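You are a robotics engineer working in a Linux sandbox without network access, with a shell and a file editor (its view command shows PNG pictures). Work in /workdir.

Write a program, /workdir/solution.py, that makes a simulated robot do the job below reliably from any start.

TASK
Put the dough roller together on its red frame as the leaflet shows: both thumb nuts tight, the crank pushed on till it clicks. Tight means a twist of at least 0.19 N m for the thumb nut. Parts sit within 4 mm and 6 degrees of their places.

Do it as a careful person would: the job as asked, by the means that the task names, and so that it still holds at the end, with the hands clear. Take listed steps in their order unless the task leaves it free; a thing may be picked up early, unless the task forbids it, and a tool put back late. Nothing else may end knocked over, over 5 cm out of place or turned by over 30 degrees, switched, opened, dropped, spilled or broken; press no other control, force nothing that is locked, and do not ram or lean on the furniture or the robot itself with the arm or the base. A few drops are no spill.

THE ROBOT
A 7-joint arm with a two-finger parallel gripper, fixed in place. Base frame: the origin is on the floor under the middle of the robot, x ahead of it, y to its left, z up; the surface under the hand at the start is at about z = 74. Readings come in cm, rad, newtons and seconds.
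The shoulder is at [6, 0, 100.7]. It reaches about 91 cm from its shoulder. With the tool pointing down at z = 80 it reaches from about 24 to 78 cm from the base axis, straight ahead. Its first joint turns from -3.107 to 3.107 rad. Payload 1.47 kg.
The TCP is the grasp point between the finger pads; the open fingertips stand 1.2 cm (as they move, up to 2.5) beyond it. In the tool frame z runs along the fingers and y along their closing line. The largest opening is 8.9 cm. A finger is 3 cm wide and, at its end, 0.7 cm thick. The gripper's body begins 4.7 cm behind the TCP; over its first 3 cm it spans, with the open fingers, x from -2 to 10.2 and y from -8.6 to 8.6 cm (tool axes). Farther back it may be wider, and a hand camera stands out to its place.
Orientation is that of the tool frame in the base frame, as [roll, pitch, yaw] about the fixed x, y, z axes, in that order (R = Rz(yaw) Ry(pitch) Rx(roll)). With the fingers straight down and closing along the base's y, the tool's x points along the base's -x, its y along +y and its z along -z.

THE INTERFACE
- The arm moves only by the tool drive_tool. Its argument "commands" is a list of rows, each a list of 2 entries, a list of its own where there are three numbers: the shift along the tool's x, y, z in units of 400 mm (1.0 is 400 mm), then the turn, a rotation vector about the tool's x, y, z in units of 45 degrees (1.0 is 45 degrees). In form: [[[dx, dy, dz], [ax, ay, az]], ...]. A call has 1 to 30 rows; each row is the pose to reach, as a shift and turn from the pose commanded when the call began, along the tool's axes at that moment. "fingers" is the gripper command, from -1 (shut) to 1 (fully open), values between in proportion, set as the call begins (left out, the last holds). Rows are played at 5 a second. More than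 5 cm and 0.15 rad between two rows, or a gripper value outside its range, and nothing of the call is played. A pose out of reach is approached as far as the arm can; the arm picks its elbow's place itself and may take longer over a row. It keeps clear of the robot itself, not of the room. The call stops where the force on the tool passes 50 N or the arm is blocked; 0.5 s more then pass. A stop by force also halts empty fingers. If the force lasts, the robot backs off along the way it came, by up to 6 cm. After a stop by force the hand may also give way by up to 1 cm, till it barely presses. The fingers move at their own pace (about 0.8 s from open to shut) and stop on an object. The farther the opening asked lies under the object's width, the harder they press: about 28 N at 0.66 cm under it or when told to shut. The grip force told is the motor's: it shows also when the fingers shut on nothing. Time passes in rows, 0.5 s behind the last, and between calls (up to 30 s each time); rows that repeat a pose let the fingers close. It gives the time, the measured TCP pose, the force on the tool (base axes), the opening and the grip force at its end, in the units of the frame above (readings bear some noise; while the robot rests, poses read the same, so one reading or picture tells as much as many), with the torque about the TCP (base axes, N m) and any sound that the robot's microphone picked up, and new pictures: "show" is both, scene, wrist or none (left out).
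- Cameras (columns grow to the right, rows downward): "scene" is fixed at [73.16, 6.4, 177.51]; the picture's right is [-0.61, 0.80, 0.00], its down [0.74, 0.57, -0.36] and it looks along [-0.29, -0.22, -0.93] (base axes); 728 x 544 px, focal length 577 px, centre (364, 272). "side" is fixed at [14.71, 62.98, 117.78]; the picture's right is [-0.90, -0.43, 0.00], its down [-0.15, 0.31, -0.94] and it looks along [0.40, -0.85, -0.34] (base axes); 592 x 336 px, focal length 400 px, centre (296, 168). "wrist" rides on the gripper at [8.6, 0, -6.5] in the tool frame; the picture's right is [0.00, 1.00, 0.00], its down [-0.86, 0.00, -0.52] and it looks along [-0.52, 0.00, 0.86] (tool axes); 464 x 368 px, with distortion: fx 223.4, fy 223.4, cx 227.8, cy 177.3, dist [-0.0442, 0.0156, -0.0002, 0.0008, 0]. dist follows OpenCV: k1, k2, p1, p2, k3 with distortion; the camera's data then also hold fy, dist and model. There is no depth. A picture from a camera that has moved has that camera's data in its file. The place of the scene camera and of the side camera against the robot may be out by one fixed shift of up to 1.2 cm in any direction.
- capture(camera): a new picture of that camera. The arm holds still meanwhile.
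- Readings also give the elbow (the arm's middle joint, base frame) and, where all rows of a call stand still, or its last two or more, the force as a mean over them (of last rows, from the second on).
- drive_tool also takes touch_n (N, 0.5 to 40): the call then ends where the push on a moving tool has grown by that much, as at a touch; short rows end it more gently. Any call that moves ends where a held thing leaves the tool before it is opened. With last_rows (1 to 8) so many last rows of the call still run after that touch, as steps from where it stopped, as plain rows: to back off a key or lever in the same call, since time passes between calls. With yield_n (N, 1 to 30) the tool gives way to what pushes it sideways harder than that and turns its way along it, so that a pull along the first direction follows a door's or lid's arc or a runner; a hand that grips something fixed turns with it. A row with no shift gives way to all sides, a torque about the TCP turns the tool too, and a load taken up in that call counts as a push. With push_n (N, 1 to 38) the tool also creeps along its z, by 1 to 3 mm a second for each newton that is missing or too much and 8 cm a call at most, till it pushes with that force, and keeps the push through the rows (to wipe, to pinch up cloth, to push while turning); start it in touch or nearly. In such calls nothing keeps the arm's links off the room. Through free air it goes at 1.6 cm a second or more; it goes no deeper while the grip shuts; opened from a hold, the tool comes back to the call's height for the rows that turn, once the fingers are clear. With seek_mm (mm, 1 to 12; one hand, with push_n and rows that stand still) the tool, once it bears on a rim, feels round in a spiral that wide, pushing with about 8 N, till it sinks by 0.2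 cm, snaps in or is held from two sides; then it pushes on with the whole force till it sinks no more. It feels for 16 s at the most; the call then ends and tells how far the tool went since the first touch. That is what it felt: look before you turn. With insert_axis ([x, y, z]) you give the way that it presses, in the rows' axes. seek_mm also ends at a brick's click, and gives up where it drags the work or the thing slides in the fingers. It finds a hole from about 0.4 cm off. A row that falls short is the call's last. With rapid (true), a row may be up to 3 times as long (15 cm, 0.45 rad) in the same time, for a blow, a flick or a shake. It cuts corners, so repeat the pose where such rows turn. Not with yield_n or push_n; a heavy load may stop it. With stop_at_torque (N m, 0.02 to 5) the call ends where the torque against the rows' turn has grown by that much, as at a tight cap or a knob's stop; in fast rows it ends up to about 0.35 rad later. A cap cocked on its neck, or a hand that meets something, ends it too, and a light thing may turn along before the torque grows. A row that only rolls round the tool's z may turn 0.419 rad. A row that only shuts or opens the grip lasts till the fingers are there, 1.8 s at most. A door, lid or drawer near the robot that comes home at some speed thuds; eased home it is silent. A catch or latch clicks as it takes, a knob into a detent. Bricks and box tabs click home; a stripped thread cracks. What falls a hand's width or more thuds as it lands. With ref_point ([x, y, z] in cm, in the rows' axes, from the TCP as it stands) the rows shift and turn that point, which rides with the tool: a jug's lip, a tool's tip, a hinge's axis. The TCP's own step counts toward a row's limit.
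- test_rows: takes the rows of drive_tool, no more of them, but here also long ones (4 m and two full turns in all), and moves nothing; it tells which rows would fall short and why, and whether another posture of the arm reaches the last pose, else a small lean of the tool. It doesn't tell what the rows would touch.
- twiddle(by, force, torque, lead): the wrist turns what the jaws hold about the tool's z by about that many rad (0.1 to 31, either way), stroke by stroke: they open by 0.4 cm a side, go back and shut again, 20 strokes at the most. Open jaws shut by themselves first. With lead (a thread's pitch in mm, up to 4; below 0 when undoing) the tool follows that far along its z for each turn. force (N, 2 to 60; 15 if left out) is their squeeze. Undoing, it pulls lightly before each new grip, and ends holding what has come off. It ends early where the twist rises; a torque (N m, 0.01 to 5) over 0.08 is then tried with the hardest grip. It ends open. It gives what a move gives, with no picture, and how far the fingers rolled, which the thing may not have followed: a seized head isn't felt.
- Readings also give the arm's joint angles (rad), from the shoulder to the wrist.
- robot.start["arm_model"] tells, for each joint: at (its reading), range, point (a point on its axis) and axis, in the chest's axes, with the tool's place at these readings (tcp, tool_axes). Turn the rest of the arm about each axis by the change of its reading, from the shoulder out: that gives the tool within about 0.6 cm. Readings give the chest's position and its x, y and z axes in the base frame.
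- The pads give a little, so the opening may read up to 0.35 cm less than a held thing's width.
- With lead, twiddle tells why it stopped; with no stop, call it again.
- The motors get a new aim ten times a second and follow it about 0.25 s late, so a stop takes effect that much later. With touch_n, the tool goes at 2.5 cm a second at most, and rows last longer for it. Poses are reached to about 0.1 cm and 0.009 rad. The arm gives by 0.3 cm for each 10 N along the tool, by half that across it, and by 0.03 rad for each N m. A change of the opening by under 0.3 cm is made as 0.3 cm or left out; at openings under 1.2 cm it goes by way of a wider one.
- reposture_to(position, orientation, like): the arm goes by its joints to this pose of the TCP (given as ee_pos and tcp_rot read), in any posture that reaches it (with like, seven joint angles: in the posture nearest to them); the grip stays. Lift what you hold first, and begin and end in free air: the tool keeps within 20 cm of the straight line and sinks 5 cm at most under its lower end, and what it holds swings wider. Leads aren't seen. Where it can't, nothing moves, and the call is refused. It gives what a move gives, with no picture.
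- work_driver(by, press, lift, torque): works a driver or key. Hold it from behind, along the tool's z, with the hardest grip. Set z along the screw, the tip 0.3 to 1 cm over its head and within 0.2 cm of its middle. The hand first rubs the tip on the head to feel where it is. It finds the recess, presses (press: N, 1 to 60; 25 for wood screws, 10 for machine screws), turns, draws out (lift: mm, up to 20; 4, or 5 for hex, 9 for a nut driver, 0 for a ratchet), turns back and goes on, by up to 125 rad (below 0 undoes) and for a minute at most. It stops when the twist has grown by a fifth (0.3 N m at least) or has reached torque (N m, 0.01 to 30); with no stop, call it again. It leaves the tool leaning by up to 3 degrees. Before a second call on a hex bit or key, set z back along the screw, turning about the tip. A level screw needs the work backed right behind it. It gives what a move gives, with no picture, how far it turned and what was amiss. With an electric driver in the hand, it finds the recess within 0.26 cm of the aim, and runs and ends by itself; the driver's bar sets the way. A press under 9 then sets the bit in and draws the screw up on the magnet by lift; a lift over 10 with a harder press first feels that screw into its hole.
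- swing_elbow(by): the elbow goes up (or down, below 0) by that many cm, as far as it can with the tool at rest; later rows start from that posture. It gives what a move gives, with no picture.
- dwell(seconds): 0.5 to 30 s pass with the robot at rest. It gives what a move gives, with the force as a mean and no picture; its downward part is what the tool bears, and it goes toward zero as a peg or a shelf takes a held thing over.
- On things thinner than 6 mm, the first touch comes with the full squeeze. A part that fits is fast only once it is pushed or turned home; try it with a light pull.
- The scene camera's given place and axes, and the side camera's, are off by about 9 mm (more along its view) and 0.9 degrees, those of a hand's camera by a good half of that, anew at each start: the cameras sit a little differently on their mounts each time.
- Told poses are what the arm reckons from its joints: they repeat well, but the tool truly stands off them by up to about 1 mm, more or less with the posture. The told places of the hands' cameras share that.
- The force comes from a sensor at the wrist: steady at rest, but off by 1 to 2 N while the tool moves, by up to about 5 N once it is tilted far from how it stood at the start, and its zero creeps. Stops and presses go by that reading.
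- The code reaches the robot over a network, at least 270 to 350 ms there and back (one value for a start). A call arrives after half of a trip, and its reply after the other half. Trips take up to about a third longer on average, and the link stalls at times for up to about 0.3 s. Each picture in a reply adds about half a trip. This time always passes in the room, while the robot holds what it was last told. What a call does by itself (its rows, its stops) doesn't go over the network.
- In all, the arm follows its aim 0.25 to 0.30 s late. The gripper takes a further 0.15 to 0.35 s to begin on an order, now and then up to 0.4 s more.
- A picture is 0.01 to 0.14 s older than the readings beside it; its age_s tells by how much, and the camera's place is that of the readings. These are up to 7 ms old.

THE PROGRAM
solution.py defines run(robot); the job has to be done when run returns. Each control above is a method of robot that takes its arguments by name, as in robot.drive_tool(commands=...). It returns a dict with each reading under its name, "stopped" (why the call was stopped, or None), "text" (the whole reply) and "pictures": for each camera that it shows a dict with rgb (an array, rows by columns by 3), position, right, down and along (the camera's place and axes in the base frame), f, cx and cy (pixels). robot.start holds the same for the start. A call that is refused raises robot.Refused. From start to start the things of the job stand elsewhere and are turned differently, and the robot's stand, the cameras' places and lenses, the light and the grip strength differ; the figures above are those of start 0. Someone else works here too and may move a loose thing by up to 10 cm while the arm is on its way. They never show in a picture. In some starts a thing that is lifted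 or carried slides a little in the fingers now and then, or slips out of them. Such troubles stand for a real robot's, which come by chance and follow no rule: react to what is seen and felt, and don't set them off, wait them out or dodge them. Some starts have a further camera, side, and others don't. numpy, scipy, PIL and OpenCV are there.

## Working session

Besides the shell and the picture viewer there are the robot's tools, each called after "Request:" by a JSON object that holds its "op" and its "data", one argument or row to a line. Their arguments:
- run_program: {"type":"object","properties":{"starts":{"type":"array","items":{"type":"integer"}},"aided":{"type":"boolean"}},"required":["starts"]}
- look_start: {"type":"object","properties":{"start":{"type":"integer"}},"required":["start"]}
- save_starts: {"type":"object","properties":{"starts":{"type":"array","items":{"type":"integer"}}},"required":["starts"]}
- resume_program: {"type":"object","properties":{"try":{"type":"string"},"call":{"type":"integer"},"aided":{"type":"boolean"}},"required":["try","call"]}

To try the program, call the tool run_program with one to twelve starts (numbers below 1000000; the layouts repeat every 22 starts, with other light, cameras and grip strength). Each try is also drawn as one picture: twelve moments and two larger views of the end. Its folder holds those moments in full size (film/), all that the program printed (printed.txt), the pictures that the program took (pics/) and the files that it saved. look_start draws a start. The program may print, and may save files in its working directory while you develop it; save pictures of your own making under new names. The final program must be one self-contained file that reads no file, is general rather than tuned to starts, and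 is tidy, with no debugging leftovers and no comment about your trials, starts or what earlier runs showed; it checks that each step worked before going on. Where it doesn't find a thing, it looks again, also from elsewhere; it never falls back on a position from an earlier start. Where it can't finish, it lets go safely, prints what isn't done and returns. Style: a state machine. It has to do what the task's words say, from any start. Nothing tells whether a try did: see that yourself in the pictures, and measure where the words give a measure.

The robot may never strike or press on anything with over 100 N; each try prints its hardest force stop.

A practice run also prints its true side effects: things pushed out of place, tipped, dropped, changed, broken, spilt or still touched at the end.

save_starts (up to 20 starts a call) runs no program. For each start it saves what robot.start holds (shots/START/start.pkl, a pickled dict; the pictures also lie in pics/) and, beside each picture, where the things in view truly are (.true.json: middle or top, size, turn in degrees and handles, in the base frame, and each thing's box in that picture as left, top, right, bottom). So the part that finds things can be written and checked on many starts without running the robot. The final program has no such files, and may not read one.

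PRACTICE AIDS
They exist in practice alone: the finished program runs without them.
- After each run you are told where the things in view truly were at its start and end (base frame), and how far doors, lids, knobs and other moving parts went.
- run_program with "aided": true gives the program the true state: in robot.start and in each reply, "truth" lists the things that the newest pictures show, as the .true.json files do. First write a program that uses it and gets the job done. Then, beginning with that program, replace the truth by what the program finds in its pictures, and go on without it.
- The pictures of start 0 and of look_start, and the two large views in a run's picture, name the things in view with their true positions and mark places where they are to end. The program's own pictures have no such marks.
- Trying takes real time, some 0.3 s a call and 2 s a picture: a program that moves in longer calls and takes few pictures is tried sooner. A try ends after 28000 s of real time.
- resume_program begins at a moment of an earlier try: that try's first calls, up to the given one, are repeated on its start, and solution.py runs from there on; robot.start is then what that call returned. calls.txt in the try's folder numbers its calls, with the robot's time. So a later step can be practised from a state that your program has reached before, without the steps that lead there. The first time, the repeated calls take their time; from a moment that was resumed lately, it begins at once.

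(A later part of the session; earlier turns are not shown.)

Request:
{"op": "run_program", "data": {
  "starts": [64,65,66,67],
  "aided": true
}}

```text
start 64: the program ran to its end; ended at 930 s after 226 calls; force stops 0; side effects: none; picture: runs/023_start64/film.png
truly, at the start (base frame, cm): brass bearing block middle [58.8, -30.5, 74.9], turned 164.0 degrees; brass bearing block middle [71.3, -0.3, 74.9], turned -89.0 degrees; spacer block middle [73.2, -19.3, 75.7], turned 49.0 degrees; spacer block middle [62.8, -39.2, 75.7], turned -89.0 degrees; top block middle [38.7, -15.6, 75.2], turned 78.0 degrees; top block middle [41.2, -31.7, 75.2], turned 141.0 degrees; long-axled roller middle [44.4, 3.9, 76.4], turned -1.0 degrees; short-axled roller middle [51.4, 4.7, 76.4], turned -1.0 degrees; feed board middle [66.2, -9.4, 74.5], turned -86.0 degrees; feed board middle [74.1, -46.6, 74.5], turned -158.0 degrees; top plate middle [66.2, 16.4, 74.5], turned 103.0 degrees; crank middle [71.3, -29.7, 74.9], turned -5.0 degrees; thumb nut middle [38.2, -48.6, 74.7], turned 100.0 degrees; thumb nut middle [58.8, -43.3, 74.7], turned -84.0 degrees; roller rest middle [48.0, 4.3, 75.0], turned -91.0 degrees; chilled dough ball middle [51.7, 36.4, 75.6], turned -108.0 degrees
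truly, at the end (base frame, cm): brass bearing block middle [55.8, -20.0, 80.1], turned -90.0 degrees; brass bearing block middle [55.8, -6.9, 80.1], turned 90.0 degrees; spacer block middle [73.2, -19.3, 75.7], turned 49.0 degrees; spacer block middle [62.8, -39.2, 75.7], turned -89.0 degrees; top block middle [38.7, -15.6, 75.2], turned 78.0 degrees; top block middle [41.2, -31.7, 75.2], turned 141.0 degrees; long-axled roller middle [46.7, -0.6, 76.6], turned 178.0 degrees; short-axled roller middle [51.1, 6.5, 76.4], turned 173.0 degrees; feed board middle [51.5, -13.5, 81.9], turned 89.0 degrees; feed board middle [60.2, -13.4, 81.9], turned -90.0 degrees; top plate middle [55.8, -13.5, 87.4], turned 91.0 degrees; crank middle [71.3, -29.7, 74.9], turned -5.0 degrees; thumb nut middle [38.2, -48.6, 74.7], turned 100.0 degrees; thumb nut middle [58.8, -43.3, 74.7], turned -84.0 degrees; roller rest middle [47.4, 6.5, 75.0], turned -97.0 degrees
drops 4 fails ['long-axled roller']
real 1166 in calls 770

start 65: the program ran to its end; ended at 818 s after 229 calls; force stops 0; side effects: none; picture: runs/023_start65/film.png
truly, at the start (base frame, cm): brass bearing block middle [74.7, -7.0, 74.9], turned -149.0 degrees; brass bearing block middle [62.5, -34.2, 74.9], turned 98.0 degrees; spacer block middle [55.9, -31.6, 75.7], turned 153.0 degrees; spacer block middle [60.4, -23.8, 75.7], turned -71.0 degrees; top block middle [82.5, -31.6, 75.2], turned 91.0 degrees; top block middle [50.1, -15.7, 75.2], turned 108.0 degrees; long-axled roller middle [60.3, 15.6, 76.4], turned 5.0 degrees; short-axled roller middle [67.2, 17.2, 76.4], turned 5.0 degrees; feed board middle [72.5, 3.0, 74.5], turned -4.0 degrees; feed board middle [82.4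, -7.5, 74.5], turned -106.0 degrees; top plate middle [43.3, 8.6, 74.5], turned 92.0 degrees; crank middle [73.5, -26.5, 74.9], turned 11.0 degrees; thumb nut middle [48.2, -4.2, 74.7], turned -151.0 degrees; thumb nut middle [66.7, -23.5, 74.7], turned 23.0 degrees
truly, at the end (base frame, cm): brass bearing block middle [65.8, -1.8, 80.1], turned 90.0 degrees; brass bearing block middle [65.8, -15.1, 80.1], turned 90.0 degrees; spacer block middle [55.9, -31.6, 75.7], turned 153.0 degrees; spacer block middle [60.4, -23.8, 75.7], turned -71.0 degrees; top block middle [82.5, -31.6, 75.2], turned 91.0 degrees; top block middle [50.1, -15.7, 75.2], turned 108.0 degrees; long-axled roller middle [65.9, -8.8, 80.9], turned 0.0 degrees; short-axled roller middle [67.2, 17.2, 76.4], turned 5.0 degrees; feed board middle [61.4, -8.4, 81.9], turned -90.0 degrees; feed board middle [70.2, -8.4, 81.9], turned 90.0 degrees; top plate middle [65.2, -8.1, 89.1], turned 88.0 degrees; crank middle [73.5, -26.6, 74.9], turned 12.0 degrees; thumb nut middle [48.4, -4.8, 74.7], turned -162.0 degrees; thumb nut middle [66.7, -23.5, 74.7], turned 23.0 degrees; roller rest middle [63.9, 16.4, 75.0], turned -85.0 degrees
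drops 5 fails ['top plate']
real 930 in calls 704

start 66: the program ran to its end; ended at 616 s after 200 calls; force stops 0; side effects: none; picture: runs/023_start66/film.png
truly, at the start (base frame, cm): brass bearing block middle [58.5, -53.7, 74.9], turned 139.0 degrees; brass bearing block middle [50.3, -48.3, 74.9], turned -135.0 degrees; spacer block middle [39.3, -2.8, 75.7], turned 152.0 degrees; spacer block middle [48.3, -26.1, 75.7], turned -47.0 degrees; top block middle [55.1, -35.1, 75.2], turned 163.0 degrees; top block middle [42.8, -18.9, 75.2], turned -168.0 degrees; long-axled roller middle [43.5, 12.4, 76.4], turned 6.0 degrees; short-axled roller middle [50.4, 14.1, 76.4], turned 6.0 degrees; feed board middle [71.0, -1.7, 74.5], turned 173.0 degrees; feed board middle [71.3, -22.3, 74.5], turned -162.0 degrees; top plate middle [62.4, 16.0, 74.5], turned 69.0 degrees; crank middle [72.5, -31.0, 74.9], turned 9.0 degrees; thumb nut middle [65.3, -40.2, 74.7], turned 36.0 degrees; thumb nut middle [48.1, -34.3, 74.7], turned -180.0 degrees
truly, at the end (base frame, cm): brass bearing block middle [55.8, -6.8, 80.1], turned 90.0 degrees; brass bearing block middle [55.8, -20.1, 80.1], turned -90.0 degrees; spacer block middle [39.3, -2.8, 75.7], turned 152.0 degrees; spacer block middle [48.3, -26.1, 75.7], turned -47.0 degrees; top block middle [55.1, -35.1, 75.2], turned 163.0 degrees; top block middle [42.8, -18.9, 75.2], turned -168.0 degrees; long-axled roller middle [55.8, -14.1, 80.9], turned 0.0 degrees; short-axled roller middle [50.2, 14.0, 76.4], turned 6.0 degrees; feed board middle [51.4, -13.4, 81.9], turned -90.0 degrees; feed board middle [60.1, -13.4, 81.9], turned -90.0 degrees; top plate middle [55.8, -13.5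, 87.4], turned 90.0 degrees; crank middle [72.5, -31.0, 74.9], turned 9.0 degrees; thumb nut middle [65.3, -40.2, 74.7], turned 36.0 degrees; thumb nut middle [48.1, -34.3, 74.7], turned -180.0 degrees; roller rest middle [46.9, 13.2, 75.0], turned -84.0 degrees
drops 5 fails []
real 714 in calls 552

start 67: the program ran to its end; ended at 1971 s after 305 calls; force stops 0; side effects: roller drive on the floor; picture: runs/023_start67/film.png
truly, at the start (base frame, cm): brass bearing block middle [56.9, -2.7, 74.9], turned 49.0 degrees; brass bearing block middle [40.4, -20.3, 74.9], turned -15.0 degrees; spacer block middle [74.3, -34.3, 75.7], turned 46.0 degrees; spacer block middle [51.3, -40.4, 75.7], turned 141.0 degrees; top block middle [56.2, -52.2, 75.2], turned 54.0 degrees; top block middle [43.0, -39.7, 75.2], turned 170.0 degrees; long-axled roller middle [42.0, 2.6, 76.4], turned -15.0 degrees; short-axled roller middle [49.1, 1.8, 76.4], turned -15.0 degrees; feed board middle [68.3, -7.4, 74.5], turned -47.0 degrees; feed board middle [66.8, -52.5, 74.5], turned 124.0 degrees; top plate middle [64.1, 12.2, 74.5], turned 109.0 degrees; crank middle [59.9, -41.5, 74.9], turned -5.0 degrees; thumb nut middle [70.1, -22.3, 74.7], turned -27.0 degrees; thumb nut middle [75.2, -43.5, 74.7], turned -170.0 degrees
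truly, at the end (base frame, cm): brass bearing block middle [55.8, -11.9, 80.1], turned 89.0 degrees; brass bearing block middle [55.8, -25.1, 80.1], turned 91.0 degrees; spacer block middle [74.3, -34.3, 75.7], turned 46.0 degrees; spacer block middle [51.3, -40.4, 75.7], turned 141.0 degrees; top block middle [56.2, -52.2, 75.2], turned 54.0 degrees; top block middle [43.0, -39.7, 75.2], turned 170.0 degrees; long-axled roller middle [4.4, -35.2, 1.6], turned -118.0 degrees; short-axled roller middle [49.0, 1.9, 76.4], turned -15.0 degrees; feed board middle [51.4, -9.6, 79.7], turned 117.0 degrees; feed board middle [69.4, -23.4, 75.6], turned 84.0 degrees; top plate middle [55.8, -18.5, 87.4], turned 90.0 degrees; crank middle [59.9, -41.5, 74.9], turned -5.0 degrees; thumb nut middle [70.1, -21.1, 74.9], turned -20.0 degrees; thumb nut middle [75.2, -43.5, 74.7], turned -170.0 degrees; roller rest middle [45.6, 2.3, 75.0], turned -105.0 degrees
drops 4 fails ['long-axled roller', 'feed board', 'feed board']
real 2374 in calls 1356
```

```bash
cd /workdir; for s in 64 65; do echo == $s; grep -v "^  lowered\|^  frame\|^  took\|^  hold\|^  seated \[.*sure 1\|^  see " runs/023_start$s/out.txt | cut -c1-210; done
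```

```text
== 64
brass bearing block # 7 t 26.1 fit [-30.  61.  83. 104.   0.   0.] 3.4
brass bearing block # 19 t 85.2 fit [ -0.  65.  83. 182.   0.   0.] 3.4
  find brass bea 1.59 [75.4  4.5 74. ]
brass bearing block # 20 t 88.5 fit [  4.  70.  83. 340.   0.  -0.] 3.4
long-axled roller # 33 t 122.9 fit [  8.  39.  84. 262.   0.   0.] 4.7
DROP long-axled roller 5 16 [-2.9  7.  18.4]
setback: the part has left the fingers
  lost at [-3.   6.9 18.4] # 41
  leads long-axle [ 28.7 -39.6  75.6]L1=0.00
  leads long-axle [47.9 -3.8 75.6]L1=0.36 [47.2  0.2 76.4]L0=0.20
  make long-axle [47.3 -2.9 76.6]L0t=0.72 [46.9 -0.6 75.6]L1=0.39 [47.3 -0.2 76.4]L0=0.30 [0.72, 0.39]
  make long-axle [47.4 -2.9 76.6]L0t=0.69 [46.9 -0.9 75.6]L1=0.38 [47.3 -3.5 76.4]L0=0.28 [0.69, 0.38]
  drag [-8.3 11.3  7.7] [-10.4   3.6   7.7] [-3. 41. 82. 49.  0.  0.] [0. 0. 1.] # 50
  dragged [ 0.09  0.03 -0.94] [-0.3 -0.2  0. ] None
  make long-axle [47.3 -2.9 76.6]L0t=0.72 [47.8 -3.7 75.6]L1=0.39 [47.2 -2.9 75.6]L1=0.37 [0.72, 0.39]
  make long-axle [47.4 -2.9 76.6]L0t=0.67 [46.9 -0.9 75.6]L1=0.37 [47.3 -0.3 76.4]L0=0.29 [0.67, 0.37]
  drag [-8.3 11.3  7.7] [-10.4   3.5   7.7] [-3. 41. 82. 49.  0.  0.] [0. 0. 1.] # 59
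  dragged [ 0.05 -0.03 -0.95] [ 0.3 -0.1  0. ] None
  make long-axle [47.3 -2.9 76.5]L0t=0.76 [47.8 -3.7 75.6]L1=0.40 [47.1 -2.9 75.6]L1=0.33 [0.76, 0.4]
  make long-axle [47.4 -2.9 76.6]L0t=0.71 [47.2 -0.9 75.6]L1=0.38 [47.3 -0.3 76.4]L0=0.29 [0.71, 0.38]
long-axled roller # 68 t 370.4 move [ -6.  42.  84. 263.  -4. -15.] 4.5
setback: no free way
long-axled roller # 69 t 400.9 move [ -6.  42.  84. 263.  -4. -15.] 4.5
setback: no free way
long-axled roller # 69 t 400.9 move [ -6.  42.  84. 263.  -4. -15.] 4.5
setback: no free way
long-axled roller # 69 t 400.9 move [ -6.  42.  84. 263.  -4. -15.] 4.5
setback: no free way
long-axled roller # 69 t 400.9 move [ -6.  42.  84. 263.  -4. -15.] 4.5
setback: no free way
long-axled roller # 69 t 400.9 move [ -6.  42.  84. 263.  -4. -15.] 4.5
setback: no free way
long-axled roller # 69 t 400.9 move [ -6.  42.  84. 263.  -4. -15.] 4.5
setback: no free way
Not done: long-axled roller, feed board, feed board, top plate
TRUTH FAILED long-axled roller [([-8.3, 11.0, 2.6], 178.0, 102, [3.4, 3.4, 18.7])]
FAILED long-axled roller
  make feed boar [66.1 -9.5 74.5]L0=0.74 [ 68.9 -14.6  79.2]L2t=0.37 [ 66.4 -12.9  74.5]L0=0.25 [0.74, 0.2, 0.37, 0.34]
  drag [12.2  4.7  3.2] [16.2 11.6  3.2] [-8. 63. 77. 54.  0.  0.] [0. 0. 1.] # 72
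  dragged [-2.3  -4.24  0.2 ] [-0.6 -1.1  2.9] stopped in row 8: the force on the tool changed by as much as was asked; the commanded pose now lies on the row's line, as far along as the tool got
  make feed boar [67.4 -7.3 74.5]L0=0.80 [ 70.5 -11.7  79.6]L2t=0.51 [ 67.5 -10.3  74.5]L0=0.28 [0.8, 0.25, 0.51, 0.25]
feed board # 79 t 488.2 move [ -3.  61.  83.  97.   4. -34.] 6.5
  put 0.08
feed board # 88 t 529.0 fit [ -0.  61.  92. 181.  15.   0.] 2.5
DROP feed board 27 33 [-7.4 -0.2 11. ]
setback: the part has left the fingers
  lost at [-7.4 -0.2 11. ] # 96
  leads feed boar [ 38.4 -10.6  74.5]L0=1.07 [ 43.2 -13.2  76.5]L1=0.41 [44.9 -8.6 77.2]L1=0.35
  make feed boar [ 38.3 -10.5  74.5]L0=0.75 [42.9 -8.  79.2]L3=0.26 [38.5 -9.9 76.7]L1t=0.23 [0.75, 0.23, 0.26, 0.26]
feed board # 101 t 576.6 move [-20.  30.  82. 193.   0.   0.] 6.5
TRUTH take feed board [([-17.4, 3.3, 0.5], -7.0, 180, [10.4, 5.0, 1.0]), ([18.1, -33.1, 0.5], -158.0, 0, [10.4, 5.0, 1.0])]
  put -0.06
feed board # 110 t 617.0 move [-42.  57.  83. 276.  -3.  34.] 6.5
  put 0.02
feed board # 119 t 646.1 fit [-34.  53.  92. 180.  15.  -0.] 2.5
  slide [-0.08 -0.    0.11] [ 0.  -0.5  0. ] sure 0.92 frame 0.80 [0.64 0.87]
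  pulled [-0.03  0.13  0.07] F [ 0.4 -0.3  0. ] w 0.99 False
  seated [ 0.21 -0.17  0.53] [-5.8  2.8  2.4] sure 0.94
  seated [ 0.21 -0.15  0.46] [-5.8  6.8  2.4] sure 0.93
  nudged 0.37 to [-8.27  3.51 10.07] F [-0.4  0.1 -0.1] stopped in row 16: the force o
feed board # 143 t 710.7 move [-34.  82.  83. 217.  32.  24.] 7.6
  put 0.01
feed board # 152 t 734.9 move [-37.  55.  83. 228.  18.  19.] 6.5
  put 0.11
feed board # 161 t 758.9 fit [-34.  55.  92. 180.  15.   0.] 2.5
DROP feed board 23 33 [ 7.4  0.1 14.8]
setback: the part has left the fingers
  lost at [ 7.4  0.1 14.7] # 169
  leads feed boar [ 69.9 -22.9  74.5]L0=0.99 [ 72.4 -11.6  76.5]L1=0.43 [ 71.3 -23.3  76.5]L1=0.31
  make feed boar [ 69.8 -22.9  74.5]L0=0.81 [ 70.5 -22.5  76.5]L1=0.32 [ 69.4 -23.6  74.5]L0=0.29 [0.81, 0.32, 0.22, 0.22]
feed board # 174 t 803.3 move [-19.  64.  82. 173.   0.   0.] 6.5
TRUTH take feed board [([-4.3, 0.1, 7.9], 89.0, 180, [10.4, 5.0, 1.0]), ([14.0, -9.3, 0.5], -26.0, 180, [10.4, 5.0, 1.0])]
  put -0.03
feed board # 183 t 832.0 move [-37.  55.  83. 228.  17.  19.] 6.5
  put 0.11
feed board # 192 t 855.9 fit [-34.  55.  92. 180.  15.   0.] 2.5
  slide [-0.03 -0.    0.05] [0.  0.1 0. ] sure 0.95 frame 0.86 [0.65 0.94]
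  pulled [-0.03  0.18  0.  ] F [-0.3 -0.5  0.1] w 0.99 False
top plate # 209 t 901.0 fit [ 15.  62.  82. 268.   0.   0.] 6.9
DROP top plate 18 19 [ 0.  -0.  15.3]
setback: the part has left the fingers
  lost at [ 0.  -0.  15.3] # 217
  seated [-0.02  0.01  0.01] [ 0.  -0.2  0.5] sure 0.98
The dough roller is put together.
== 65
brass bearing block # 6 t 25.4 fit [-31.  66.  83. 219.   0.   0.] 3.4
brass bearing block # 18 t 84.4 move [ -6.  69.  83. 216.  -3.  -2.] 4.2
  put 0.05
brass bearing block # 27 t 112.8 fit [ -8.  48.  83. 270.   0.   0.] 3.4
long-axled roller # 39 t 144.0 fit [ 17.  57.  84. 257.   0.   0.] 4.7
DROP long-axled roller 15 17 [ 0.  -0.  15.4]
setback: the part has left the fingers
  lost at [-0.  -0.  15.4] # 47
feed board # 50 t 170.5 move [  2.  71.  82. 173.   0.   0.] 6.5
TRUTH take feed board [([6.5, 11.4, 0.5], -4.0, 0, [10.4, 5.0, 1.0]), ([16.4, 0.9, 0.5], -106.0, 0, [10.4, 5.0, 1.0])]
setback: no free way
  put 0.00
feed board # 60 t 201.1 move [ 29.  51.  83. 319. -26.  22.] 6.5
DROP feed board 30 40 [-14.1  34.3   9.5]
setback: the part has left the fingers
  lost at [-14.2  34.3   9.6] # 68
  leads feed boar [50.1 33.5 74.5]L0=0.91 [59.6 41.5 76.5]L1=0.49 [57.4 42.7 76.5]L1=0.40
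  make feed boar [50.1 33.5 74.5]L0=1.00 [50.5 30.6 74.5]L0=0.39 [50.5 39.6 79.2]L2=0.29 [1.0, 0.15, 0.29, 0.18]
feed board # 72 t 247.3 move [ 33.  53.  83. 247.  17.  39.] 6.5
TRUTH take feed board [([-16.2, 41.7, 0.5], 100.0, 0, [10.4, 5.0, 1.0]), ([16.4, 0.9, 0.5], -106.0, 0, [10.4, 5.0, 1.0])]
  put 0.06
feed board # 81 t 278.7 fit [ 29.  51.  92. 181.  15.   0.] 2.5
  slide [-0.11  0.   -0.08] [-0.  -0.1  0. ] sure 0.88 frame 0.63 [0.62 0.85]
  pulled [-0.02  0.05 -0.04] F [-3.4  1.2 -2.2] w 1.01 False
feed board # 96 t 318.5 move [ -6.  77.  83. 240.  16.  28.] 7.6
  put 0.26
feed board # 106 t 350.0 move [-43.  59.  83. 173. -24.   3.] 6.5
  put -0.07
feed board # 118 t 383.4 fit [-43.  55.  92. 180.  15.   0.] 2.5
DROP feed board 10 34 [ 11.3 -19.8  11.8]
setback: the part has left the fingers
  lost at [ 11.3 -19.8  11.8] # 127
  leads feed boar [ 76.3 -18.5  74.5]L0=0.90 [ 78.9 -19.9  76.5]L1=0.54 [ 75.6 -24.3  80.6]L2=0.44
  make feed boar [ 76.3 -18.5  74.5]L0=0.97 [ 76.7 -18.7  74.5]L0=0.39 [ 77.8 -16.   74.5]L0=0.30 [0.97, 0.28, 0.25, 0.23]
feed board # 131 t 427.7 move [-18.  72.  83. 256.   6.  25.] 6.0
TRUTH take feed board [([-4.6, -0.1, 7.9], -90.0, 0, [10.4, 5.0, 1.0]), ([10.1, -10.2, 0.5], -122.0, 0, [10.4, 5.0, 1.0])]
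  put 0.08
feed board # 141 t 466.2 fit [-33.  51.  92. 180.  15.   0.] 2.5
  slide [0.05 0.   0.02] [-0.   0.2  0. ] sure 0.88 frame 0.64 [0.61 0.88]
  pulled [ 0.01  0.1  -0.04] F [-2.8  1.8 -2.4] w 1.01 False
top plate # 158 t 510.6 fit [ 13.  38.  82. 259.   0.   0.] 6.9
DROP top plate 3 19 [-18.8   0.    5.6]
setback: the part has left the fingers
  lost at [-18.8   0.    5.6] # 166
  leads top plate [33.3 -5.6 74.5]L0=0.32 [44.3 -1.6 74.5]L0=0.30 [ 33.3 -10.2  74.5]L0=0.29
  make top plate [45.4 -2.4 75.3]L0t=0.98 [45.4 -2.3 74.5]L0=0.38 [44.6 -1.8 74.5]L0=0.25 [0.98]
top plate # 171 t 545.5 fit [ -3.  39.  83. 256.  17.  -4.] 6.9
TRUTH take top plate [([-20.8, 5.8, 1.3], 73.0, 17, [15.6, 5.4, 1.0])]
DROP top plate 8 13 [-0.1  0.1 16.3]
setback: the part has left the fingers
  lost at [-0.1  0.  16.3] # 179
  seated [ 0.58 -0.27  1.26] [-3.5  2.1 -1.6] sure 0.62
  seated [ 0.47 -0.36  1.64] [-1.9  2.9 -0.7] sure 0.42
setback: the top plate is not on its seat
  leads top plate [76.6 -9.5 74.5]L0=0.19 [54.7 -8.2 82.9]L0=0.19 [63.6  6.9 75.3]L0=0.16
  leads top plate [ 73.1 -20.   75.9]L0=0.13 [85.1 -4.  74.5]L0=0.13 [85.1  0.4 74.5]L0=0.12
  leads top plate [ 85.4 -20.9  74.5]L0=0.20 [ 85.4 -17.   74.5]L0=0.18 [80.  -9.9 74.5]L0=0.17
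  leads top plate [69.7 -7.9 82.9]L0=0.16 [ 85.5 -21.5  74.5]L0=0.11 [ 85.5 -16.   74.5]L0=0.11
  leads top plate [ 33.5 -14.4  74.5]L0=0.30 [33.5 -9.6 74.5]L0=0.26 [ 28.1 -22.3  74.5]L0=0.25
  leads top plate [57.6 -5.5 75.2]L0=0.18 [32.9 -5.4 74.5]L0=0.17 [33.  -1.1 74.5]L0=0.15
  leads top plate [72.6 31.3 74.5]L0=0.27 [78.6 31.3 74.5]L0=0.25 [68.2 31.3 74.5]L0=0.23
  leads top plate [73.5 31.4 74.5]L0=0.19 [66.7 31.3 74.5]L0=0.19 [78.5 31.4 74.5]L0=0.16
  leads top plate [33.4  9.8 74.5]L0=0.28 [33.4  3.2 74.5]L0=0.21 [58.8 26.6 74.5]L0=0.12
  leads top plate [65.8 33.5 74.5]L0=0.18 [32.6 17.9 74.5]L0=0.15 [61.5 33.6 74.5]L0=0.11
  leads top plate [ 38.2 -64.8  74.5]L0=0.34 [ 45.4 -64.9  74.5]L0=0.29 [ 51.7 -64.9  74.5]L0=0.29
  leads top plate [ 50.9 -64.9  74.5]L0=0.17 [ 61.3 -65.2  74.5]L0=0.15 [ 55.2 -64.9  74.5]L0=0.12
  leads top plate [ 70.8 -64.6  74.5]L0=0.32 [ 81.4 -64.7  74.5]L0=0.29 [ 74.9 -64.6  74.5]L0=0.29
  leads top plate [ 61.3 -64.6  74.5]L0=0.20 [ 65.3 -64.6  74.5]L0=0.17 [ 71.2 -64.6  74.5]L0=0.13
setback: the top plate is not to be seen
  leads top plate [59.5 -3.2 82.9]L0=0.27 [78.8 -7.3 82.9]L0=0.17 [ 78.9 -12.8  82.9]L0=0.16
  leads top plate [ 78.9 -12.6  82.9]L0=0.11 [ 66.9 -24.2  75.9]L0=0.11 [ 57.5 -12.2  75.2]L0=0.11
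  leads top plate [ 85.2 -22.3  74.5]L0=0.20 [ 73.6 -18.9  75.2]L0=0.19 [ 70.7 -27.8  75.9]L0=0.16
  leads top plate [ 66.6 -25.2  75.9]L0=0.17 [ 85.4 -25.2  74.5]L0=0.12 [ 69.5 -28.   75.9]L0=0.09
  leads top plate [ 32.8 -15.8  74.5]L0=0.33 [ 32.8 -20.   74.5]L0=0.25 [57.5 -6.5 75.2]L0=0.20
  make top plate [ 31.4 -12.1  81.4]L0t=0.69 [ 31.1 -12.3  80.4]L0t=0.58 [32.8 -8.8 76.8]L0t=0.50 [0.69]
top plate # 213 t 768.4 fit [-27.  26.  88. 207.  69.  35.] 6.9
setback: the arm was held up on its way
top plate # 219 t 795.4 fit [-27.  26.  88. 207.  69.  35.] 6.9
setback: the arm was held up on its way
Not done: top plate
TRUTH FAILED top plate [([-0.8, 0.2, 15.1], 88.0, 13, [15.6, 5.4, 1.0])]
FAILED top plate
The dough roller is put together.
```

```bash
cd /workdir; for s in 66 67; do echo == $s; grep -v "^  lowered\|^  frame\|^  took\|^  hold\|^  seated \[.*sure 1\|^  see \|^  put\|^  slide\|^  pulled" runs/023_start$s/out.txt | awk '/^  leads/{n++; if(n>3) next} !/^  leads/{n=0} {print}' | cut -c1-190; done
```

```text
== 66
brass bearing block # 6 t 25.8 fit [-48.  65.  83. 184.   0.   0.] 3.4
brass bearing block # 18 t 83.4 move [-46.  75.  83. 185.   8.   1.] 4.7
brass bearing block # 27 t 104.5 fit [-46.  65.  83. 270.   0.   0.] 3.4
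long-axled roller # 40 t 137.5 fit [ 20.  40.  84. 256.   0.   0.] 4.7
DROP long-axled roller 17 18 [ 0.   0.1 15.3]
setback: the part has left the fingers
  lost at [ 0.   0.1 15.3] # 48
feed board # 51 t 164.4 move [ -1.  61.  83. 174.  26.  -3.] 6.0
TRUTH take feed board [([15.4, 12.0, 0.5], 173.0, 0, [10.4, 5.0, 1.0]), ([15.7, -8.6, 0.5], -162.0, 0, [10.4, 5.0, 1.0])]
DROP feed board 21 27 [13.1 13.8  9.8]
setback: the part has left the fingers
  lost at [13.1 13.9  9.8] # 59
  leads feed boar [72.   4.2 74.5]L0=0.63 [77.7  3.  79.2]L2=0.39 [73.7  2.4 76.5]L1=0.38
  make feed boar [72.   4.2 74.5]L0=0.80 [73.8  5.3 79.4]L2t=0.28 [73.   3.6 77. ]L1t=0.27 [0.8, 0.27, 0.28, 0.23]
feed board # 63 t 211.3 move [  2.  62.  83. 202.  24.  10.] 6.5
TRUTH take feed board [([16.5, 18.1, 0.5], 25.0, 0, [10.4, 5.0, 1.0]), ([15.7, -8.6, 0.5], -162.0, 0, [10.4, 5.0, 1.0])]
feed board # 72 t 248.0 fit [  2.  61.  92. 180.  15.   0.] 2.5
feed board # 89 t 291.4 move [-21.  66.  83.  39.  11.   9.] 6.5
setback: the fingers did not get hold of the feed board
feed board # 95 t 311.3 move [-21.  66.  83.  39.  11.   9.] 6.5
  find feed boar 1.05 [ 72.4 -15.6  74. ]
feed board # 96 t 313.5 move [-13.  68.  82. 217.  -0.  -0.] 6.5
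feed board # 105 t 343.4 move [ -0.  65.  83.  86.  -2. -34.] 6.5
feed board # 114 t 366.5 fit [ -5.  66.  92. 180.  15.   0.] 2.5
DROP feed board 15 23 [ 7.3 -0.1 13. ]
setback: the part has left the fingers
  lost at [ 7.3 -0.1 13. ] # 122
  leads feed boar [70.9 -4.1 74.5]L0=0.67 [73.8 -5.1 76.5]L1=0.43 [74.8 -9.  79.2]L3=0.32
  make feed boar [70.9 -4.1 74.5]L0=0.76 [74.3  1.1 79.6]L3t=0.43 [70.6 -4.2 74.1]L0t=0.34 [0.76, 0.22, 0.19, 0.43]
feed board # 127 t 411.3 move [ -7.  65.  83. 275.  -3.  34.] 6.5
TRUTH take feed board [([-4.2, 0.2, 7.9], -90.0, 0, [10.4, 5.0, 1.0]), ([15.5, 9.8, 0.5], 88.0, 180, [10.4, 5.0, 1.0])]
feed board # 136 t 450.5 fit [ -0.  63.  92. 181.  15.   0.] 2.5
top plate # 152 t 491.2 fit [ 16.  58.  82. 233.   0.   0.] 6.9
DROP top plate 5 19 [ 0.1 18.1 11.6]
setback: the part has left the fingers
  lost at [ 0.1 18.  11.6] # 160
  leads top plate [58.1  8.  74.5]L0=1.14 [58.  12.1 74.5]L0=0.43 [58.3  3.9 74.5]L0=0.32
  make top plate [58.1  8.  74.5]L0=1.14 [58.  12.7 74.5]L0=0.37 [58.7  7.9 74.5]L0=0.32 [1.14]
top plate # 164 t 525.3 move [  7.  53.  82. 265.   0.   0.] 6.9
TRUTH take top plate [([2.5, 21.8, 0.5], 92.0, 0, [15.6, 5.4, 1.0])]
top plate # 173 t 552.1 fit [  3.  58.  82. 180.   0.   0.] 6.9
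DROP top plate 6 27 [ 4.1 17.3 11.6]
setback: the part has left the fingers
  lost at [ 4.1 17.3 11.6] # 181
  leads top plate [60.5  3.8 74.5]L0=1.00 [71.  11.8 74.5]L0=0.41 [65.6  7.7 74.5]L0=0.28
  make top plate [60.5  3.8 74.5]L0=1.09 [64.   6.4 74.5]L0=0.36 [61.1  2.6 74.5]L0=0.19 [1.09]
top plate # 185 t 584.2 fit [  4.  55.  82. 213.   0.   0.] 6.9
TRUTH take top plate [([4.9, 17.6, 0.5], 37.0, 0, [15.6, 5.4, 1.0])]
  seated [-0.04 -0.05  0.06] [-0.2  0.2  0.5] sure 0.93
The dough roller is put together.
== 67
  find feed boar 0.66 [ 66.6 -52.8  74. ]
brass bearing block # 6 t 26.3 fit [-31.  40.  83. 105.   0.   0.] 3.4
brass bearing block # 18 t 87.2 fit [ -3.  51.  83. 142.   0.   0.] 3.4
long-axled roller # 30 t 114.9 fit [  6.  37.  84. 249.   0.   0.] 4.7
DROP long-axled roller 8 17 [ 0.1  0.1 18.3]
setback: the part has left the fingers
  lost at [ 0.1  0.  18.3] # 38
  seated [-0.02 -0.06 -0.17] [0.6 0.  0. ] sure 0.08
  seated [-0.02 -0.   -0.07] [ 1.6  0.  -0.3] sure 0.07
setback: the long-axled roller is not on its seat
  leads long-axle [ 31.8 -51.6  75.6]L1=0.00
  leads long-axle [ 31.8 -51.6  75.6]L1=0.00
  leads long-axle [ 44.7 -59.6  75.6]L1=0.00
setback: the long-axled roller is not to be seen
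  leads long-axle [ 31.8 -51.6  75.6]L1=0.00
  leads long-axle [ 31.8 -51.6  75.6]L1=0.00
  leads long-axle [ 44.7 -59.6  75.6]L1=0.00
setback: the long-axled roller is not to be seen
Not done: long-axled roller, feed board, feed board, top plate
TRUTH FAILED long-axled roller [([-51.3, -16.7, -72.4], -118.0, 90, [3.4, 3.4, 18.7])]
FAILED long-axled roller
feed board # 86 t 604.4 move [ -4.  59.  83. 137.  25. -23.] 6.5
setback: the fingers did not get hold of the feed board
feed board # 92 t 620.0 move [ -4.  59.  83. 137.  25. -23.] 6.5
  find feed boar 1.24 [ 70.9 -13.   74. ]
feed board # 93 t 621.3 move [ -9.  63.  83. 144.  21. -15.] 6.5
feed board # 102 t 646.6 fit [ -5.  61.  92. 180.  15.   0.] 2.5
DROP feed board 18 33 [-6.1  6.1 21.8]
setback: the part has left the fingers
  lost at [-6.1  6.1 21.8] # 110
  leads feed boar [29.2  0.2 76.5]L1=0.31 [55.3 -4.8 77.3]L1=0.20 [ 64.1 -16.5  77.2]L1=0.19
  make feed boar [20.7  4.6 75.5]L1t=0.52 [20.7  3.7 75.5]L1t=0.51 [20.8  5.1 75.7]L1t=0.50 [0.24, 0.52, 0.06, 0.04]
  leads feed boar [29.2  0.2 76.5]L1=0.24 [56.7 11.  77.5]L1=0.22 [ 57.3 -29.5  74.5]L0=0.20
  make feed boar [64.4 20.1 76.5]L1=0.18 [63.1 20.1 76.5]L1=0.14 [63.9 18.8 76.5]L1=0.14 [0.11, 0.18, 0.11, 0.12]
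  make feed boar [ 57.  -27.5  77.2]L1=0.20 [ 57.4 -35.3  77.9]L1=0.19 [ 65.7 -23.3  75.2]L0=0.17 [0.17, 0.2, 0.15, 0.15]
  leads feed boar [ 26.7 -13.1  76.5]L1=0.27 [26.7 -7.5 76.5]L1=0.25 [ 43.4 -36.5  74.5]L0=0.19
  leads feed boar [ 49.6 -17.3  79.9]L2=0.45 [ 49.7 -16.4  77.2]L1=0.28 [52.  -6.5 77.3]L1=0.20
  leads feed boar [51.4 -5.7 77.3]L1=0.24 [49.4 24.8 76.5]L1=0.19 [35.4  9.  77.3]L1=0.16
setback: the feed board is not to be seen
  leads feed boar [57.6 -3.4 74.5]L0=0.19 [45.7 -9.5 74.5]L0=0.17 [ 49.9 -10.   77.2]L1=0.17
  leads feed boar [29.   2.3 76.5]L1=0.28 [51.1  1.2 77.3]L1=0.19 [50.2 -2.4 77.3]L1=0.16
  make feed boar [23.  -1.4 79.2]L2t=0.30 [20.9  0.7 76.1]L1t=0.28 [23.4 -1.  76.5]L1=0.20 [0.18, 0.28, 0.3, 0.09]
  make feed boar [51.7  4.9 78.4]L1t=0.13 [54.   5.8 77.5]L1=0.11 [54.4  6.8 80.2]L2=0.11 [0.08, 0.13, 0.11, 0.09]
  leads feed boar [ 50.3 -16.6  77.2]L1=0.28 [ 17.6 -22.4  76.5]L1=0.25 [ 50.4 -21.5  77.2]L1=0.18
  leads feed boar [ 47.6 -19.   77.2]L1=0.13 [46.3 -9.  77.3]L1=0.11 [22.8 -9.9 74.5]L0=0.10
  leads feed boar [26.2 14.  76.5]L1=0.28 [22.9 14.1 74.5]L0=0.18 [41.9 10.6 77.3]L1=0.17
  make feed boar [51.4 -3.1 77.3]L1=0.23 [51.3 -1.8 77.3]L1=0.21 [51.8 -2.  80. ]L2=0.21 [0.11, 0.23, 0.21, 0.16]
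  leads feed boar [ 81.7 -39.5  76.5]L1=0.50 [ 71.5 -15.7  76.5]L1=0.27 [ 73.8 -17.6  76.5]L1=0.24
  make feed boar [ 87.4 -40.   76.7]L1t=0.60 [ 88.4 -39.9  76.3]L1t=0.43 [ 88.8 -40.9  75.9]L1t=0.40 [0.18, 0.6, 0.08, 0.1]
  make feed boar [ 92.8 -46.   76.5]L1t=0.49 [ 93.  -43.7  76.3]L1t=0.48 [ 93.2 -45.6  76.1]L1t=0.47 [0.44, 0.49, 0.16, 0.16]
  leads feed boar [ 84.2 -40.5  79.2]L3=0.32 [ 82.5 -43.6  76.5]L1=0.28 [ 82.5 -36.6  79.2]L3=0.26
  make feed boar [ 88.7 -40.1  76.8]L1t=0.57 [ 90.2 -40.9  75.8]L1t=0.37 [ 94.2 -43.5  78. ]L0t=0.35 [0.35, 0.57, 0.17, 0.13]
  make feed boar [ 93.3 -41.4  76.3]L1t=0.52 [ 89.2 -41.   76.4]L1t=0.37 [ 95.7 -39.5  76.6]L0t=0.34 [0.34, 0.52, 0.1, 0.15]
  leads feed boar [ 83.3 -46.7  76.5]L1=0.39 [ 83.7 -39.4  79.2]L2=0.30 [ 82.1 -43.5  76.5]L1=0.28
  make feed boar [ 91.3 -40.9  76.7]L1t=0.45 [ 94.2 -40.4  76.9]L0t=0.29 [ 92.9 -41.7  76.5]L1=0.29 [0.29, 0.45, 0.05, 0.09]
  leads feed boar [107.4 -43.4  76.5]L1=0.47 [103.9 -43.7  76.5]L1=0.37 [ 95.5 -45.3  74.5]L0=0.20
  leads feed boar [ 81.6 -39.5  76.5]L1=0.50 [ 76.1 -18.5  79.2]L2=0.25 [ 73.7 -18.2  76.5]L1=0.23
  make feed boar [ 86.5 -40.1  77.1]L1t=0.59 [ 86.1 -38.   76.6]L1t=0.23 [ 86.1 -40.7  76.5]L1=0.16 [0.09, 0.59, 0.14, 0.14]
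  make feed boar [ 87.9 -40.   76.9]L1t=0.59 [ 92.7 -46.1  76.2]L1t=0.53 [ 93.7 -47.2  78.1]L0t=0.44 [0.44, 0.59, 0.12, 0.13]
setback: there is no way to take the feed board
Not done: feed board, feed board, top plate
TRUTH FAILED feed board [([-4.4, 9.0, 5.7], 118.0, 105, [10.4, 5.0, 1.0]), ([11.2, -33.8, 0.5], 124.0, 0, [10.4, 5.0, 1.0])]
FAILED feed board
feed board # 178 t 1213.5 move [-40.  76.  83. 164.  33.  -9.] 6.5
feed board # 187 t 1240.5 fit [-56.  54.  92. 181.  15.   0.] 2.5
setback: the part has left the fingers
  lost at [-19.1 -26.1   9.2] # 192
  leads feed boar [ 36.8 -46.2  79.2]L3=0.92 [ 33.9 -43.7  76.5]L1=0.60 [ 28.  -38.3  79.2]L2=0.35
  make feed boar [ 36.8 -46.2  79.2]L2=0.77 [ 36.8 -46.2  79.2]L2=0.73 [ 35.4 -46.4  78.1]L2t=0.18 [0.05, 0.15, 0.77, 0.77]
feed board # 196 t 1270.5 fit [-56.  56.  92. 186.  15.   2.] 2.5
DROP feed board 17 35 [12.9 -8.1 14. ]
setback: the part has left the fingers
  lost at [12.9 -8.1 14. ] # 204
  leads feed boar [ 71.  -26.9  79.2]L3=0.32 [ 68.9 -23.5  74.5]L0=0.29 [ 70.  -29.9  76.5]L1=0.28
  make feed boar [ 69.3 -23.5  75.6]L0t=0.47 [ 69.2 -23.5  74.5]L0=0.30 [ 69.3 -24.5  78.3]L2=0.20 [0.47, 0.17, 0.2, 0.16]
  leads feed boar [ 69.2 -23.5  74.5]L0=0.28 [ 78.9 -21.6  76.5]L1=0.24 [ 68.7 -30.5  74.5]L0=0.16
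  make feed boar [ 69.3 -23.5  75.6]L0t=0.44 [ 69.1 -23.5  74.5]L0=0.24 [ 71.3 -25.7  76.5]L1=0.19 [0.44, 0.19, 0.14, 0.14]
  make feed boar [ 79.5 -24.7  74.3]L1t=0.33 [ 78.1 -30.4  79.3]L3t=0.32 [ 79.3 -28.2  76.3]L1t=0.31 [0.16, 0.33, 0.19, 0.32]
  leads feed boar [ 72.3 -24.2  76.5]L1=0.30 [ 68.7 -23.6  74.5]L0=0.23 [ 47.2 -11.8  77.2]L1=0.21
  leads feed boar [ 69.1 -23.5  74.5]L0=0.26 [ 78.9 -19.7  76.5]L1=0.24 [ 78.8 -24.9  76.5]L1=0.23
  leads feed boar [ 26.7 -10.5  76.5]L1=0.28 [ 48.8 -16.3  77.2]L1=0.21 [42.5 -7.2 75.3]L0=0.19
setback: the feed board is not to be seen
  leads feed boar [ 71.9 -19.1  79.2]L3=0.57 [ 81.9 -39.9  76.5]L1=0.37 [ 68.7 -23.7  74.5]L0=0.37
  make feed boar [ 69.2 -23.5  75.6]L0t=0.46 [ 69.1 -23.5  74.5]L0=0.30 [ 69.1 -24.1  75.2]L0t=0.25 [0.46, 0.22, 0.16, 0.12]
  make feed boar [ 79.9 -31.9  74.9]L1=0.15 [ 77.9 -33.   77. ]L1t=0.15 [ 75.7 -34.6  79.2]L2=0.14 [0.12, 0.15, 0.14, 0.14]
  leads feed boar [ 69.  -23.6  74.5]L0=0.27 [ 81.9 -39.9  76.5]L1=0.19 [ 71.8 -19.1  79.2]L3=0.19
  make feed boar [ 69.3 -23.5  75.6]L0t=0.49 [ 72.3 -23.8  77.3]L1t=0.28 [ 72.4 -23.5  76.5]L1=0.24 [0.49, 0.28, 0.18, 0.18]
  leads feed boar [ 81.8 -39.7  76.5]L1=0.48 [ 68.7 -23.7  74.5]L0=0.38 [ 71.7 -21.   79.2]L2=0.38
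  leads feed boar [ 81.6 -39.5  76.5]L1=0.29 [ 69.  -23.6  74.5]L0=0.26 [ 68.9 -30.6  74.5]L0=0.14
  leads feed boar [ 50.3 -16.6  77.2]L1=0.25 [ 50.3 -21.5  77.2]L1=0.19 [ 36.9 -15.5  76.5]L1=0.18
  make feed boar [51.5 -7.3 80.6]L3t=0.31 [51.2 -6.6 79.5]L3t=0.31 [50.6 -5.4 76.5]L1=0.23 [0.12, 0.23, 0.3, 0.31]
  leads feed boar [65.7 24.7 76.5]L1=0.30 [ 47.5 -13.1  77.2]L1=0.23 [50.6 -7.6 76.5]L1=0.17
  make feed boar [62.5 25.4 76.8]L1t=0.35 [61.6 26.6 76.7]L1t=0.28 [59.3 25.3 77. ]L1t=0.25 [0.16, 0.35, 0.16, 0.16]
  leads feed boar [ 47.4 -41.5  74.5]L0=0.21 [ 42.5 -57.2  74.5]L0=0.15 [ 45.  -75.2  74.5]L0=0.14
  leads feed boar [ 46.4 -73.7  76.5]L1=0.18 [ 47.2 -41.4  74.5]L0=0.15 [ 22.6 -67.8  76.5]L1=0.13
  make feed boar [ 47.1 -78.8  74.4]L1t=0.35 [ 45.7 -78.   74.1]L1t=0.31 [ 46.9 -76.6  75.6]L1t=0.28 [0.09, 0.35, 0.15, 0.14]
  leads feed boar [26.2 13.6 76.5]L1=0.31 [19.8  8.4 79.2]L3=0.23 [33.4 16.5 79.2]L3=0.18
  make feed boar [21.2  5.4 79. ]L2t=0.30 [20.7  9.4 75.3]L0t=0.22 [23.8  6.4 76.5]L1=0.20 [0.22, 0.2, 0.3, 0.09]
  leads feed boar [51.2 -8.6 77.3]L1=0.18 [22.3  4.8 76.5]L1=0.17 [22.9 16.1 74.5]L0=0.13
setback: the feed board is not to be seen
Not done: feed board, top plate
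TRUTH FAILED feed board [([-4.4, 9.0, 5.7], 118.0, 105, [10.4, 5.0, 1.0]), ([13.7, -4.7, 1.6], 84.0, 13, [10.4, 5.0, 1.0])]
FAILED feed board
top plate # 269 t 1868.2 fit [12. 59. 82. 97.  0.  0.] 6.9
setback: the part has left the fingers
  lost at [ 5.2 25.1  8.5] # 275
  leads top plate [61.5  7.2 74.5]L0=1.08 [64.7 20.8 74.5]L0=0.29 [61.4  1.7 74.5]L0=0.24
  make top plate [61.5  7.2 74.5]L0=1.12 [65.9  6.1 74.5]L0=0.35 [61.9  7.9 74.5]L0=0.25 [1.12]
top plate # 279 t 1900.0 fit [  7.  56.  82. 159.   0.   0.] 6.9
DROP top plate 15 30 [ 0.  18.   8.6]
setback: the part has left the fingers
  lost at [ 0.  18.   8.5] # 287
  leads top plate [55.9 -0.3 74.5]L0=0.51 [ 40.2 -11.5  74.5]L0=0.32 [66.5  1.4 74.5]L0=0.16
  make top plate [55.8 -0.3 74.9]L0t=0.86 [56.4 -0.1 75.3]L0=0.26 [61.7 -1.2 74.5]L0=0.24 [0.86]
top plate # 291 t 1935.7 fit [-0. 50. 83. 94. -9. -1.] 6.4
TRUTH take top plate [([0.1, 18.6, 0.9], -86.0, 9, [15.6, 5.4, 1.0])]
  seated [0.03 0.03 0.05] [-0.3  0.1  0.3] sure 0.95
The dough roller is put together.
```

```bash
cd /workdir; cat tmp/cases.py; cat tmp/t33.py; cat tmp/dm.py; ls runs/023_start67/film
```

```text
from t33 import *
import os,re
KINDS={k.name:k for k in (BRASS,SPACER,TOP_BLOCK,LONG_ROLLER,SHORT_ROLLER,BOARD,PLATE,NUT,CRANK)}
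class Lazy(dict):
    def __init__(s,b,log): s.b,s.log,s.keys_=b,log,[i+1 for i,l in enumerate(log) if 'wrist' in l[2].get('pictures',{})]
    def __missing__(s,k):
        if len(s)>12: s.clear()
        s.b.arm.read(next(l[2] for l in s.log[k-1::-1] if 'ee_pos' in l[2])); p=s[k]=s.b.arm.picture('wrist',s.log[k-1][2]); p.call=k; return p
def lazy(run):
    st,log=pickle.load(open(f'/workdir/runs/{run}/log.pkl','rb')); b=Bench(Fake(st)); return b,Lazy(b,log),log
def meet(p,q):
    a,u,c,v=p.pose[:3,3],p.pose[:3,2],q.pose[:3,3],q.pose[:3,2]
    (s,t),*_=np.linalg.lstsq(np.c_[u,-v],c-a,rcond=None); return (a+s*u+c+t*v)/2,norm(a+s*u-c-t*v),s
def build(run):
    b,W,log=lazy(run)
    states=sorted((pickle.load(open(f,'rb')) for f in glob.glob(f'/workdir/runs/{run}/state*')),key=lambda d:d['call'])
    if not states: return []
    b.arm.mounts.update(states[0]['mounts']); out=[]; ks=W.keys_
    ncall=np.cumsum([l[0]!='capture' for l in log])
    for i,j in zip(ks,ks[1:]):
        op=[log[k-1][2].get('opening',0)>8.5 for k in (i,j)]
        if i<8 or not op[1] or 'truth' not in log[j-1][2]: continue
        if op[0]:
            P,miss,s=meet(W[i],W[j])
            if j-i>3 or miss>1.5 or not 10<s<42 or P[2]<TABLE-1: continue
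        else:
            i=j; T=W[j].pose; s=(TABLE-T[2,3])/T[2,2]; P=T[:3,3]+s*T[:3,2]
            if abs(s-29.5)>1.5: continue
        d=([d for d in states if d['call']<=ncall[i-1]] or [None])[-1]; first=d is None; d=d or states[0]
        tr=log[i-1][2]['truth']+log[j-1][2]['truth']; tr=list({(t['name'],tuple(np.round(t['centre']))):t for t in tr if t['name'] in KINDS}.values())
        kinds=[p.kind for p in b.parts]; parts=[]; left=list(tr)
        for k,v in zip(kinds,d['parts']):
            T=v[0]; m=None if T is None else next((t for t in left if t['name']==k.name and norm(k.shape.middle(T)-t['centre'])<1.3),None)
            if m: left.remove(m)
            parts.append([T,v[1] and not (first and not m),bool(m)])
        for t in left:
            k=KINDS[t['name']]; c=np.array(t['centre']); dist=norm((c-P)[:2])
            if dist>22: continue
            free=[n for n,(kk,v) in enumerate(zip(kinds,parts)) if kk is k and not v[1] and not v[2]]
            if not free: continue
            close=s<0.6*norm(k.shape.hi.max(0)-k.shape.lo.min(0))+15.5 or abs(s-30)>3.5
            if close and dist>9: continue
            ps=[[None if (not v[2] and not v[1] and (kk is k or v[0] is None or any(p.holds(p.project(v[0][:3,3]),40) and not p.hidden(v[0][None,:3,3],[])[0] for p in (W[i],W[j])))) else v[0],v[1]] for kk,v in zip(kinds,parts)]
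            out.append(dict(run=run,calls=(i,j),P=P,close=close,truth=t,n=free[0],parts=ps,frame=d['frame'],leaflet=d['leaflet'],rest=d['rest'],mounts=d['mounts']))
    return out
CACHE={}
def stage(c):
    if c['run'] not in CACHE:
        CACHE.clear(); CACHE[c['run']]=lazy(c['run'])[:2]
    b,W=CACHE[c['run']]; b.frame,b.leaflet,b.rest=c['frame'],c['leaflet'],c['rest']; b.arm.mounts.update(c['mounts'])
    for p,v in zip(b.parts,c['parts']): p.pose,p.fitted=v
    return b,b.parts[c['n']],[W[k] for k in sorted(set(c['calls']))]
if __name__=='__main__':
    runs=[r for r in sorted(os.listdir('/workdir/runs')) if r[:3] in ('017','021')]
    cs=sum(map(build,runs),[]); keep=[]; seen={}
    for c in cs:
        key=(c['run'],c['truth']['name'],tuple(np.round(c['truth']['centre'])),c['close'],len(set(c['calls']))); seen[key]=seen.get(key,0)+1
        if seen[key]<=2: keep.append(c)
    pickle.dump(keep,open('cases.pkl','wb')); print(len(cs),len(keep),sum(c['close'] for c in keep))
    from collections import Counter; print(Counter((c['truth']['name'],c['close']) for c in keep))
from t17 import *
def state(run,n):
    b,pics,log=load(run); d=pickle.load(open(sorted(glob.glob(f'/workdir/runs/{run}/state{n:02d}*'))[0],'rb'))
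    b.frame,b.leaflet,b.rest=d['frame'],d['leaflet'],d['rest']; b.arm.mounts.update(d['mounts'])
    for p,v in zip(b.parts,d['parts']): p.pose,p.fitted,p.last_seen,p.tumbled=v
    return b,{p.call:p for p in pics if p.camera=='wrist'},log
if __name__=='__main__':
    b,W,log=state('018_start41',9); part=next(p for p in b.parts if p.kind is BOARD and not p.fitted); b.arm.robot.calls=lambda:0
    t=time.time(); find_part(b,part,[W[205]],(68,-13),(24,24),True); print(time.time()-t)
    t=time.time(); find_part(b,part,[W[205],W[206],W[207]],(68,-13),(24,24),True); print(time.time()-t,part.pose)
    for f in (lambda:useful_grasp(b,part,part.pose),lambda:fetching_grasp(b,part)):
        t=time.time(); g=f(); print(time.time()-t,g and (pol(b,part.pose@g.tool),g.opening,g.askew,(inverse(b.frame)@part.pose@g.tool)[:3,3]))
    class Stop(Exception): pass
    def stop(*a): raise Stop()
    b.travel=stop
    t=time.time()
    try: rake(b,part)
    except Stop: print(time.time()-t)
    b,st=setup(19); b.travel=stop; b.arm.robot.calls=lambda:0; part=max([p for p in b.parts if p.kind is BOARD],key=lambda p:b.arm.polar(p.pose)[1]); t=time.time()
    try: rake(b,part)
    except Stop: print(time.time()-t,(inverse(b.frame)@part.pose)[:3,3])
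import sys,cv2,numpy as np
run=sys.argv[1]; ids=sys.argv[2:]
ims=[]
for i in ids:
    im=cv2.imread(f'/workdir/runs/{run}/dbg{int(i):03d}.jpg'); 
    if len(ids)>4: im=cv2.resize(im,None,fx=.6,fy=.6,interpolation=cv2.INTER_AREA)
    elif len(ids)>2: im=cv2.resize(im,None,fx=.8,fy=.8,interpolation=cv2.INTER_AREA)
    cv2.putText(im,i,(5,20),0,.7,(0,255,255),2); ims.append(im)
c=3 if len(ids)>4 else 2
while len(ims)%c: ims.append(0*ims[0])
cv2.imwrite('/workdir/tmp/m.jpg',np.vstack([np.hstack(ims[k:k+c]) for k in range(0,len(ims),c)]))
00_0s.png
01_75s.png
02_111s.png
03_164s.png
04_272s.png
05_406s.png
06_676s.png
07_962s.png
08_1266s.png
09_1498s.png
10_1749s.png
11_1971s.png
```

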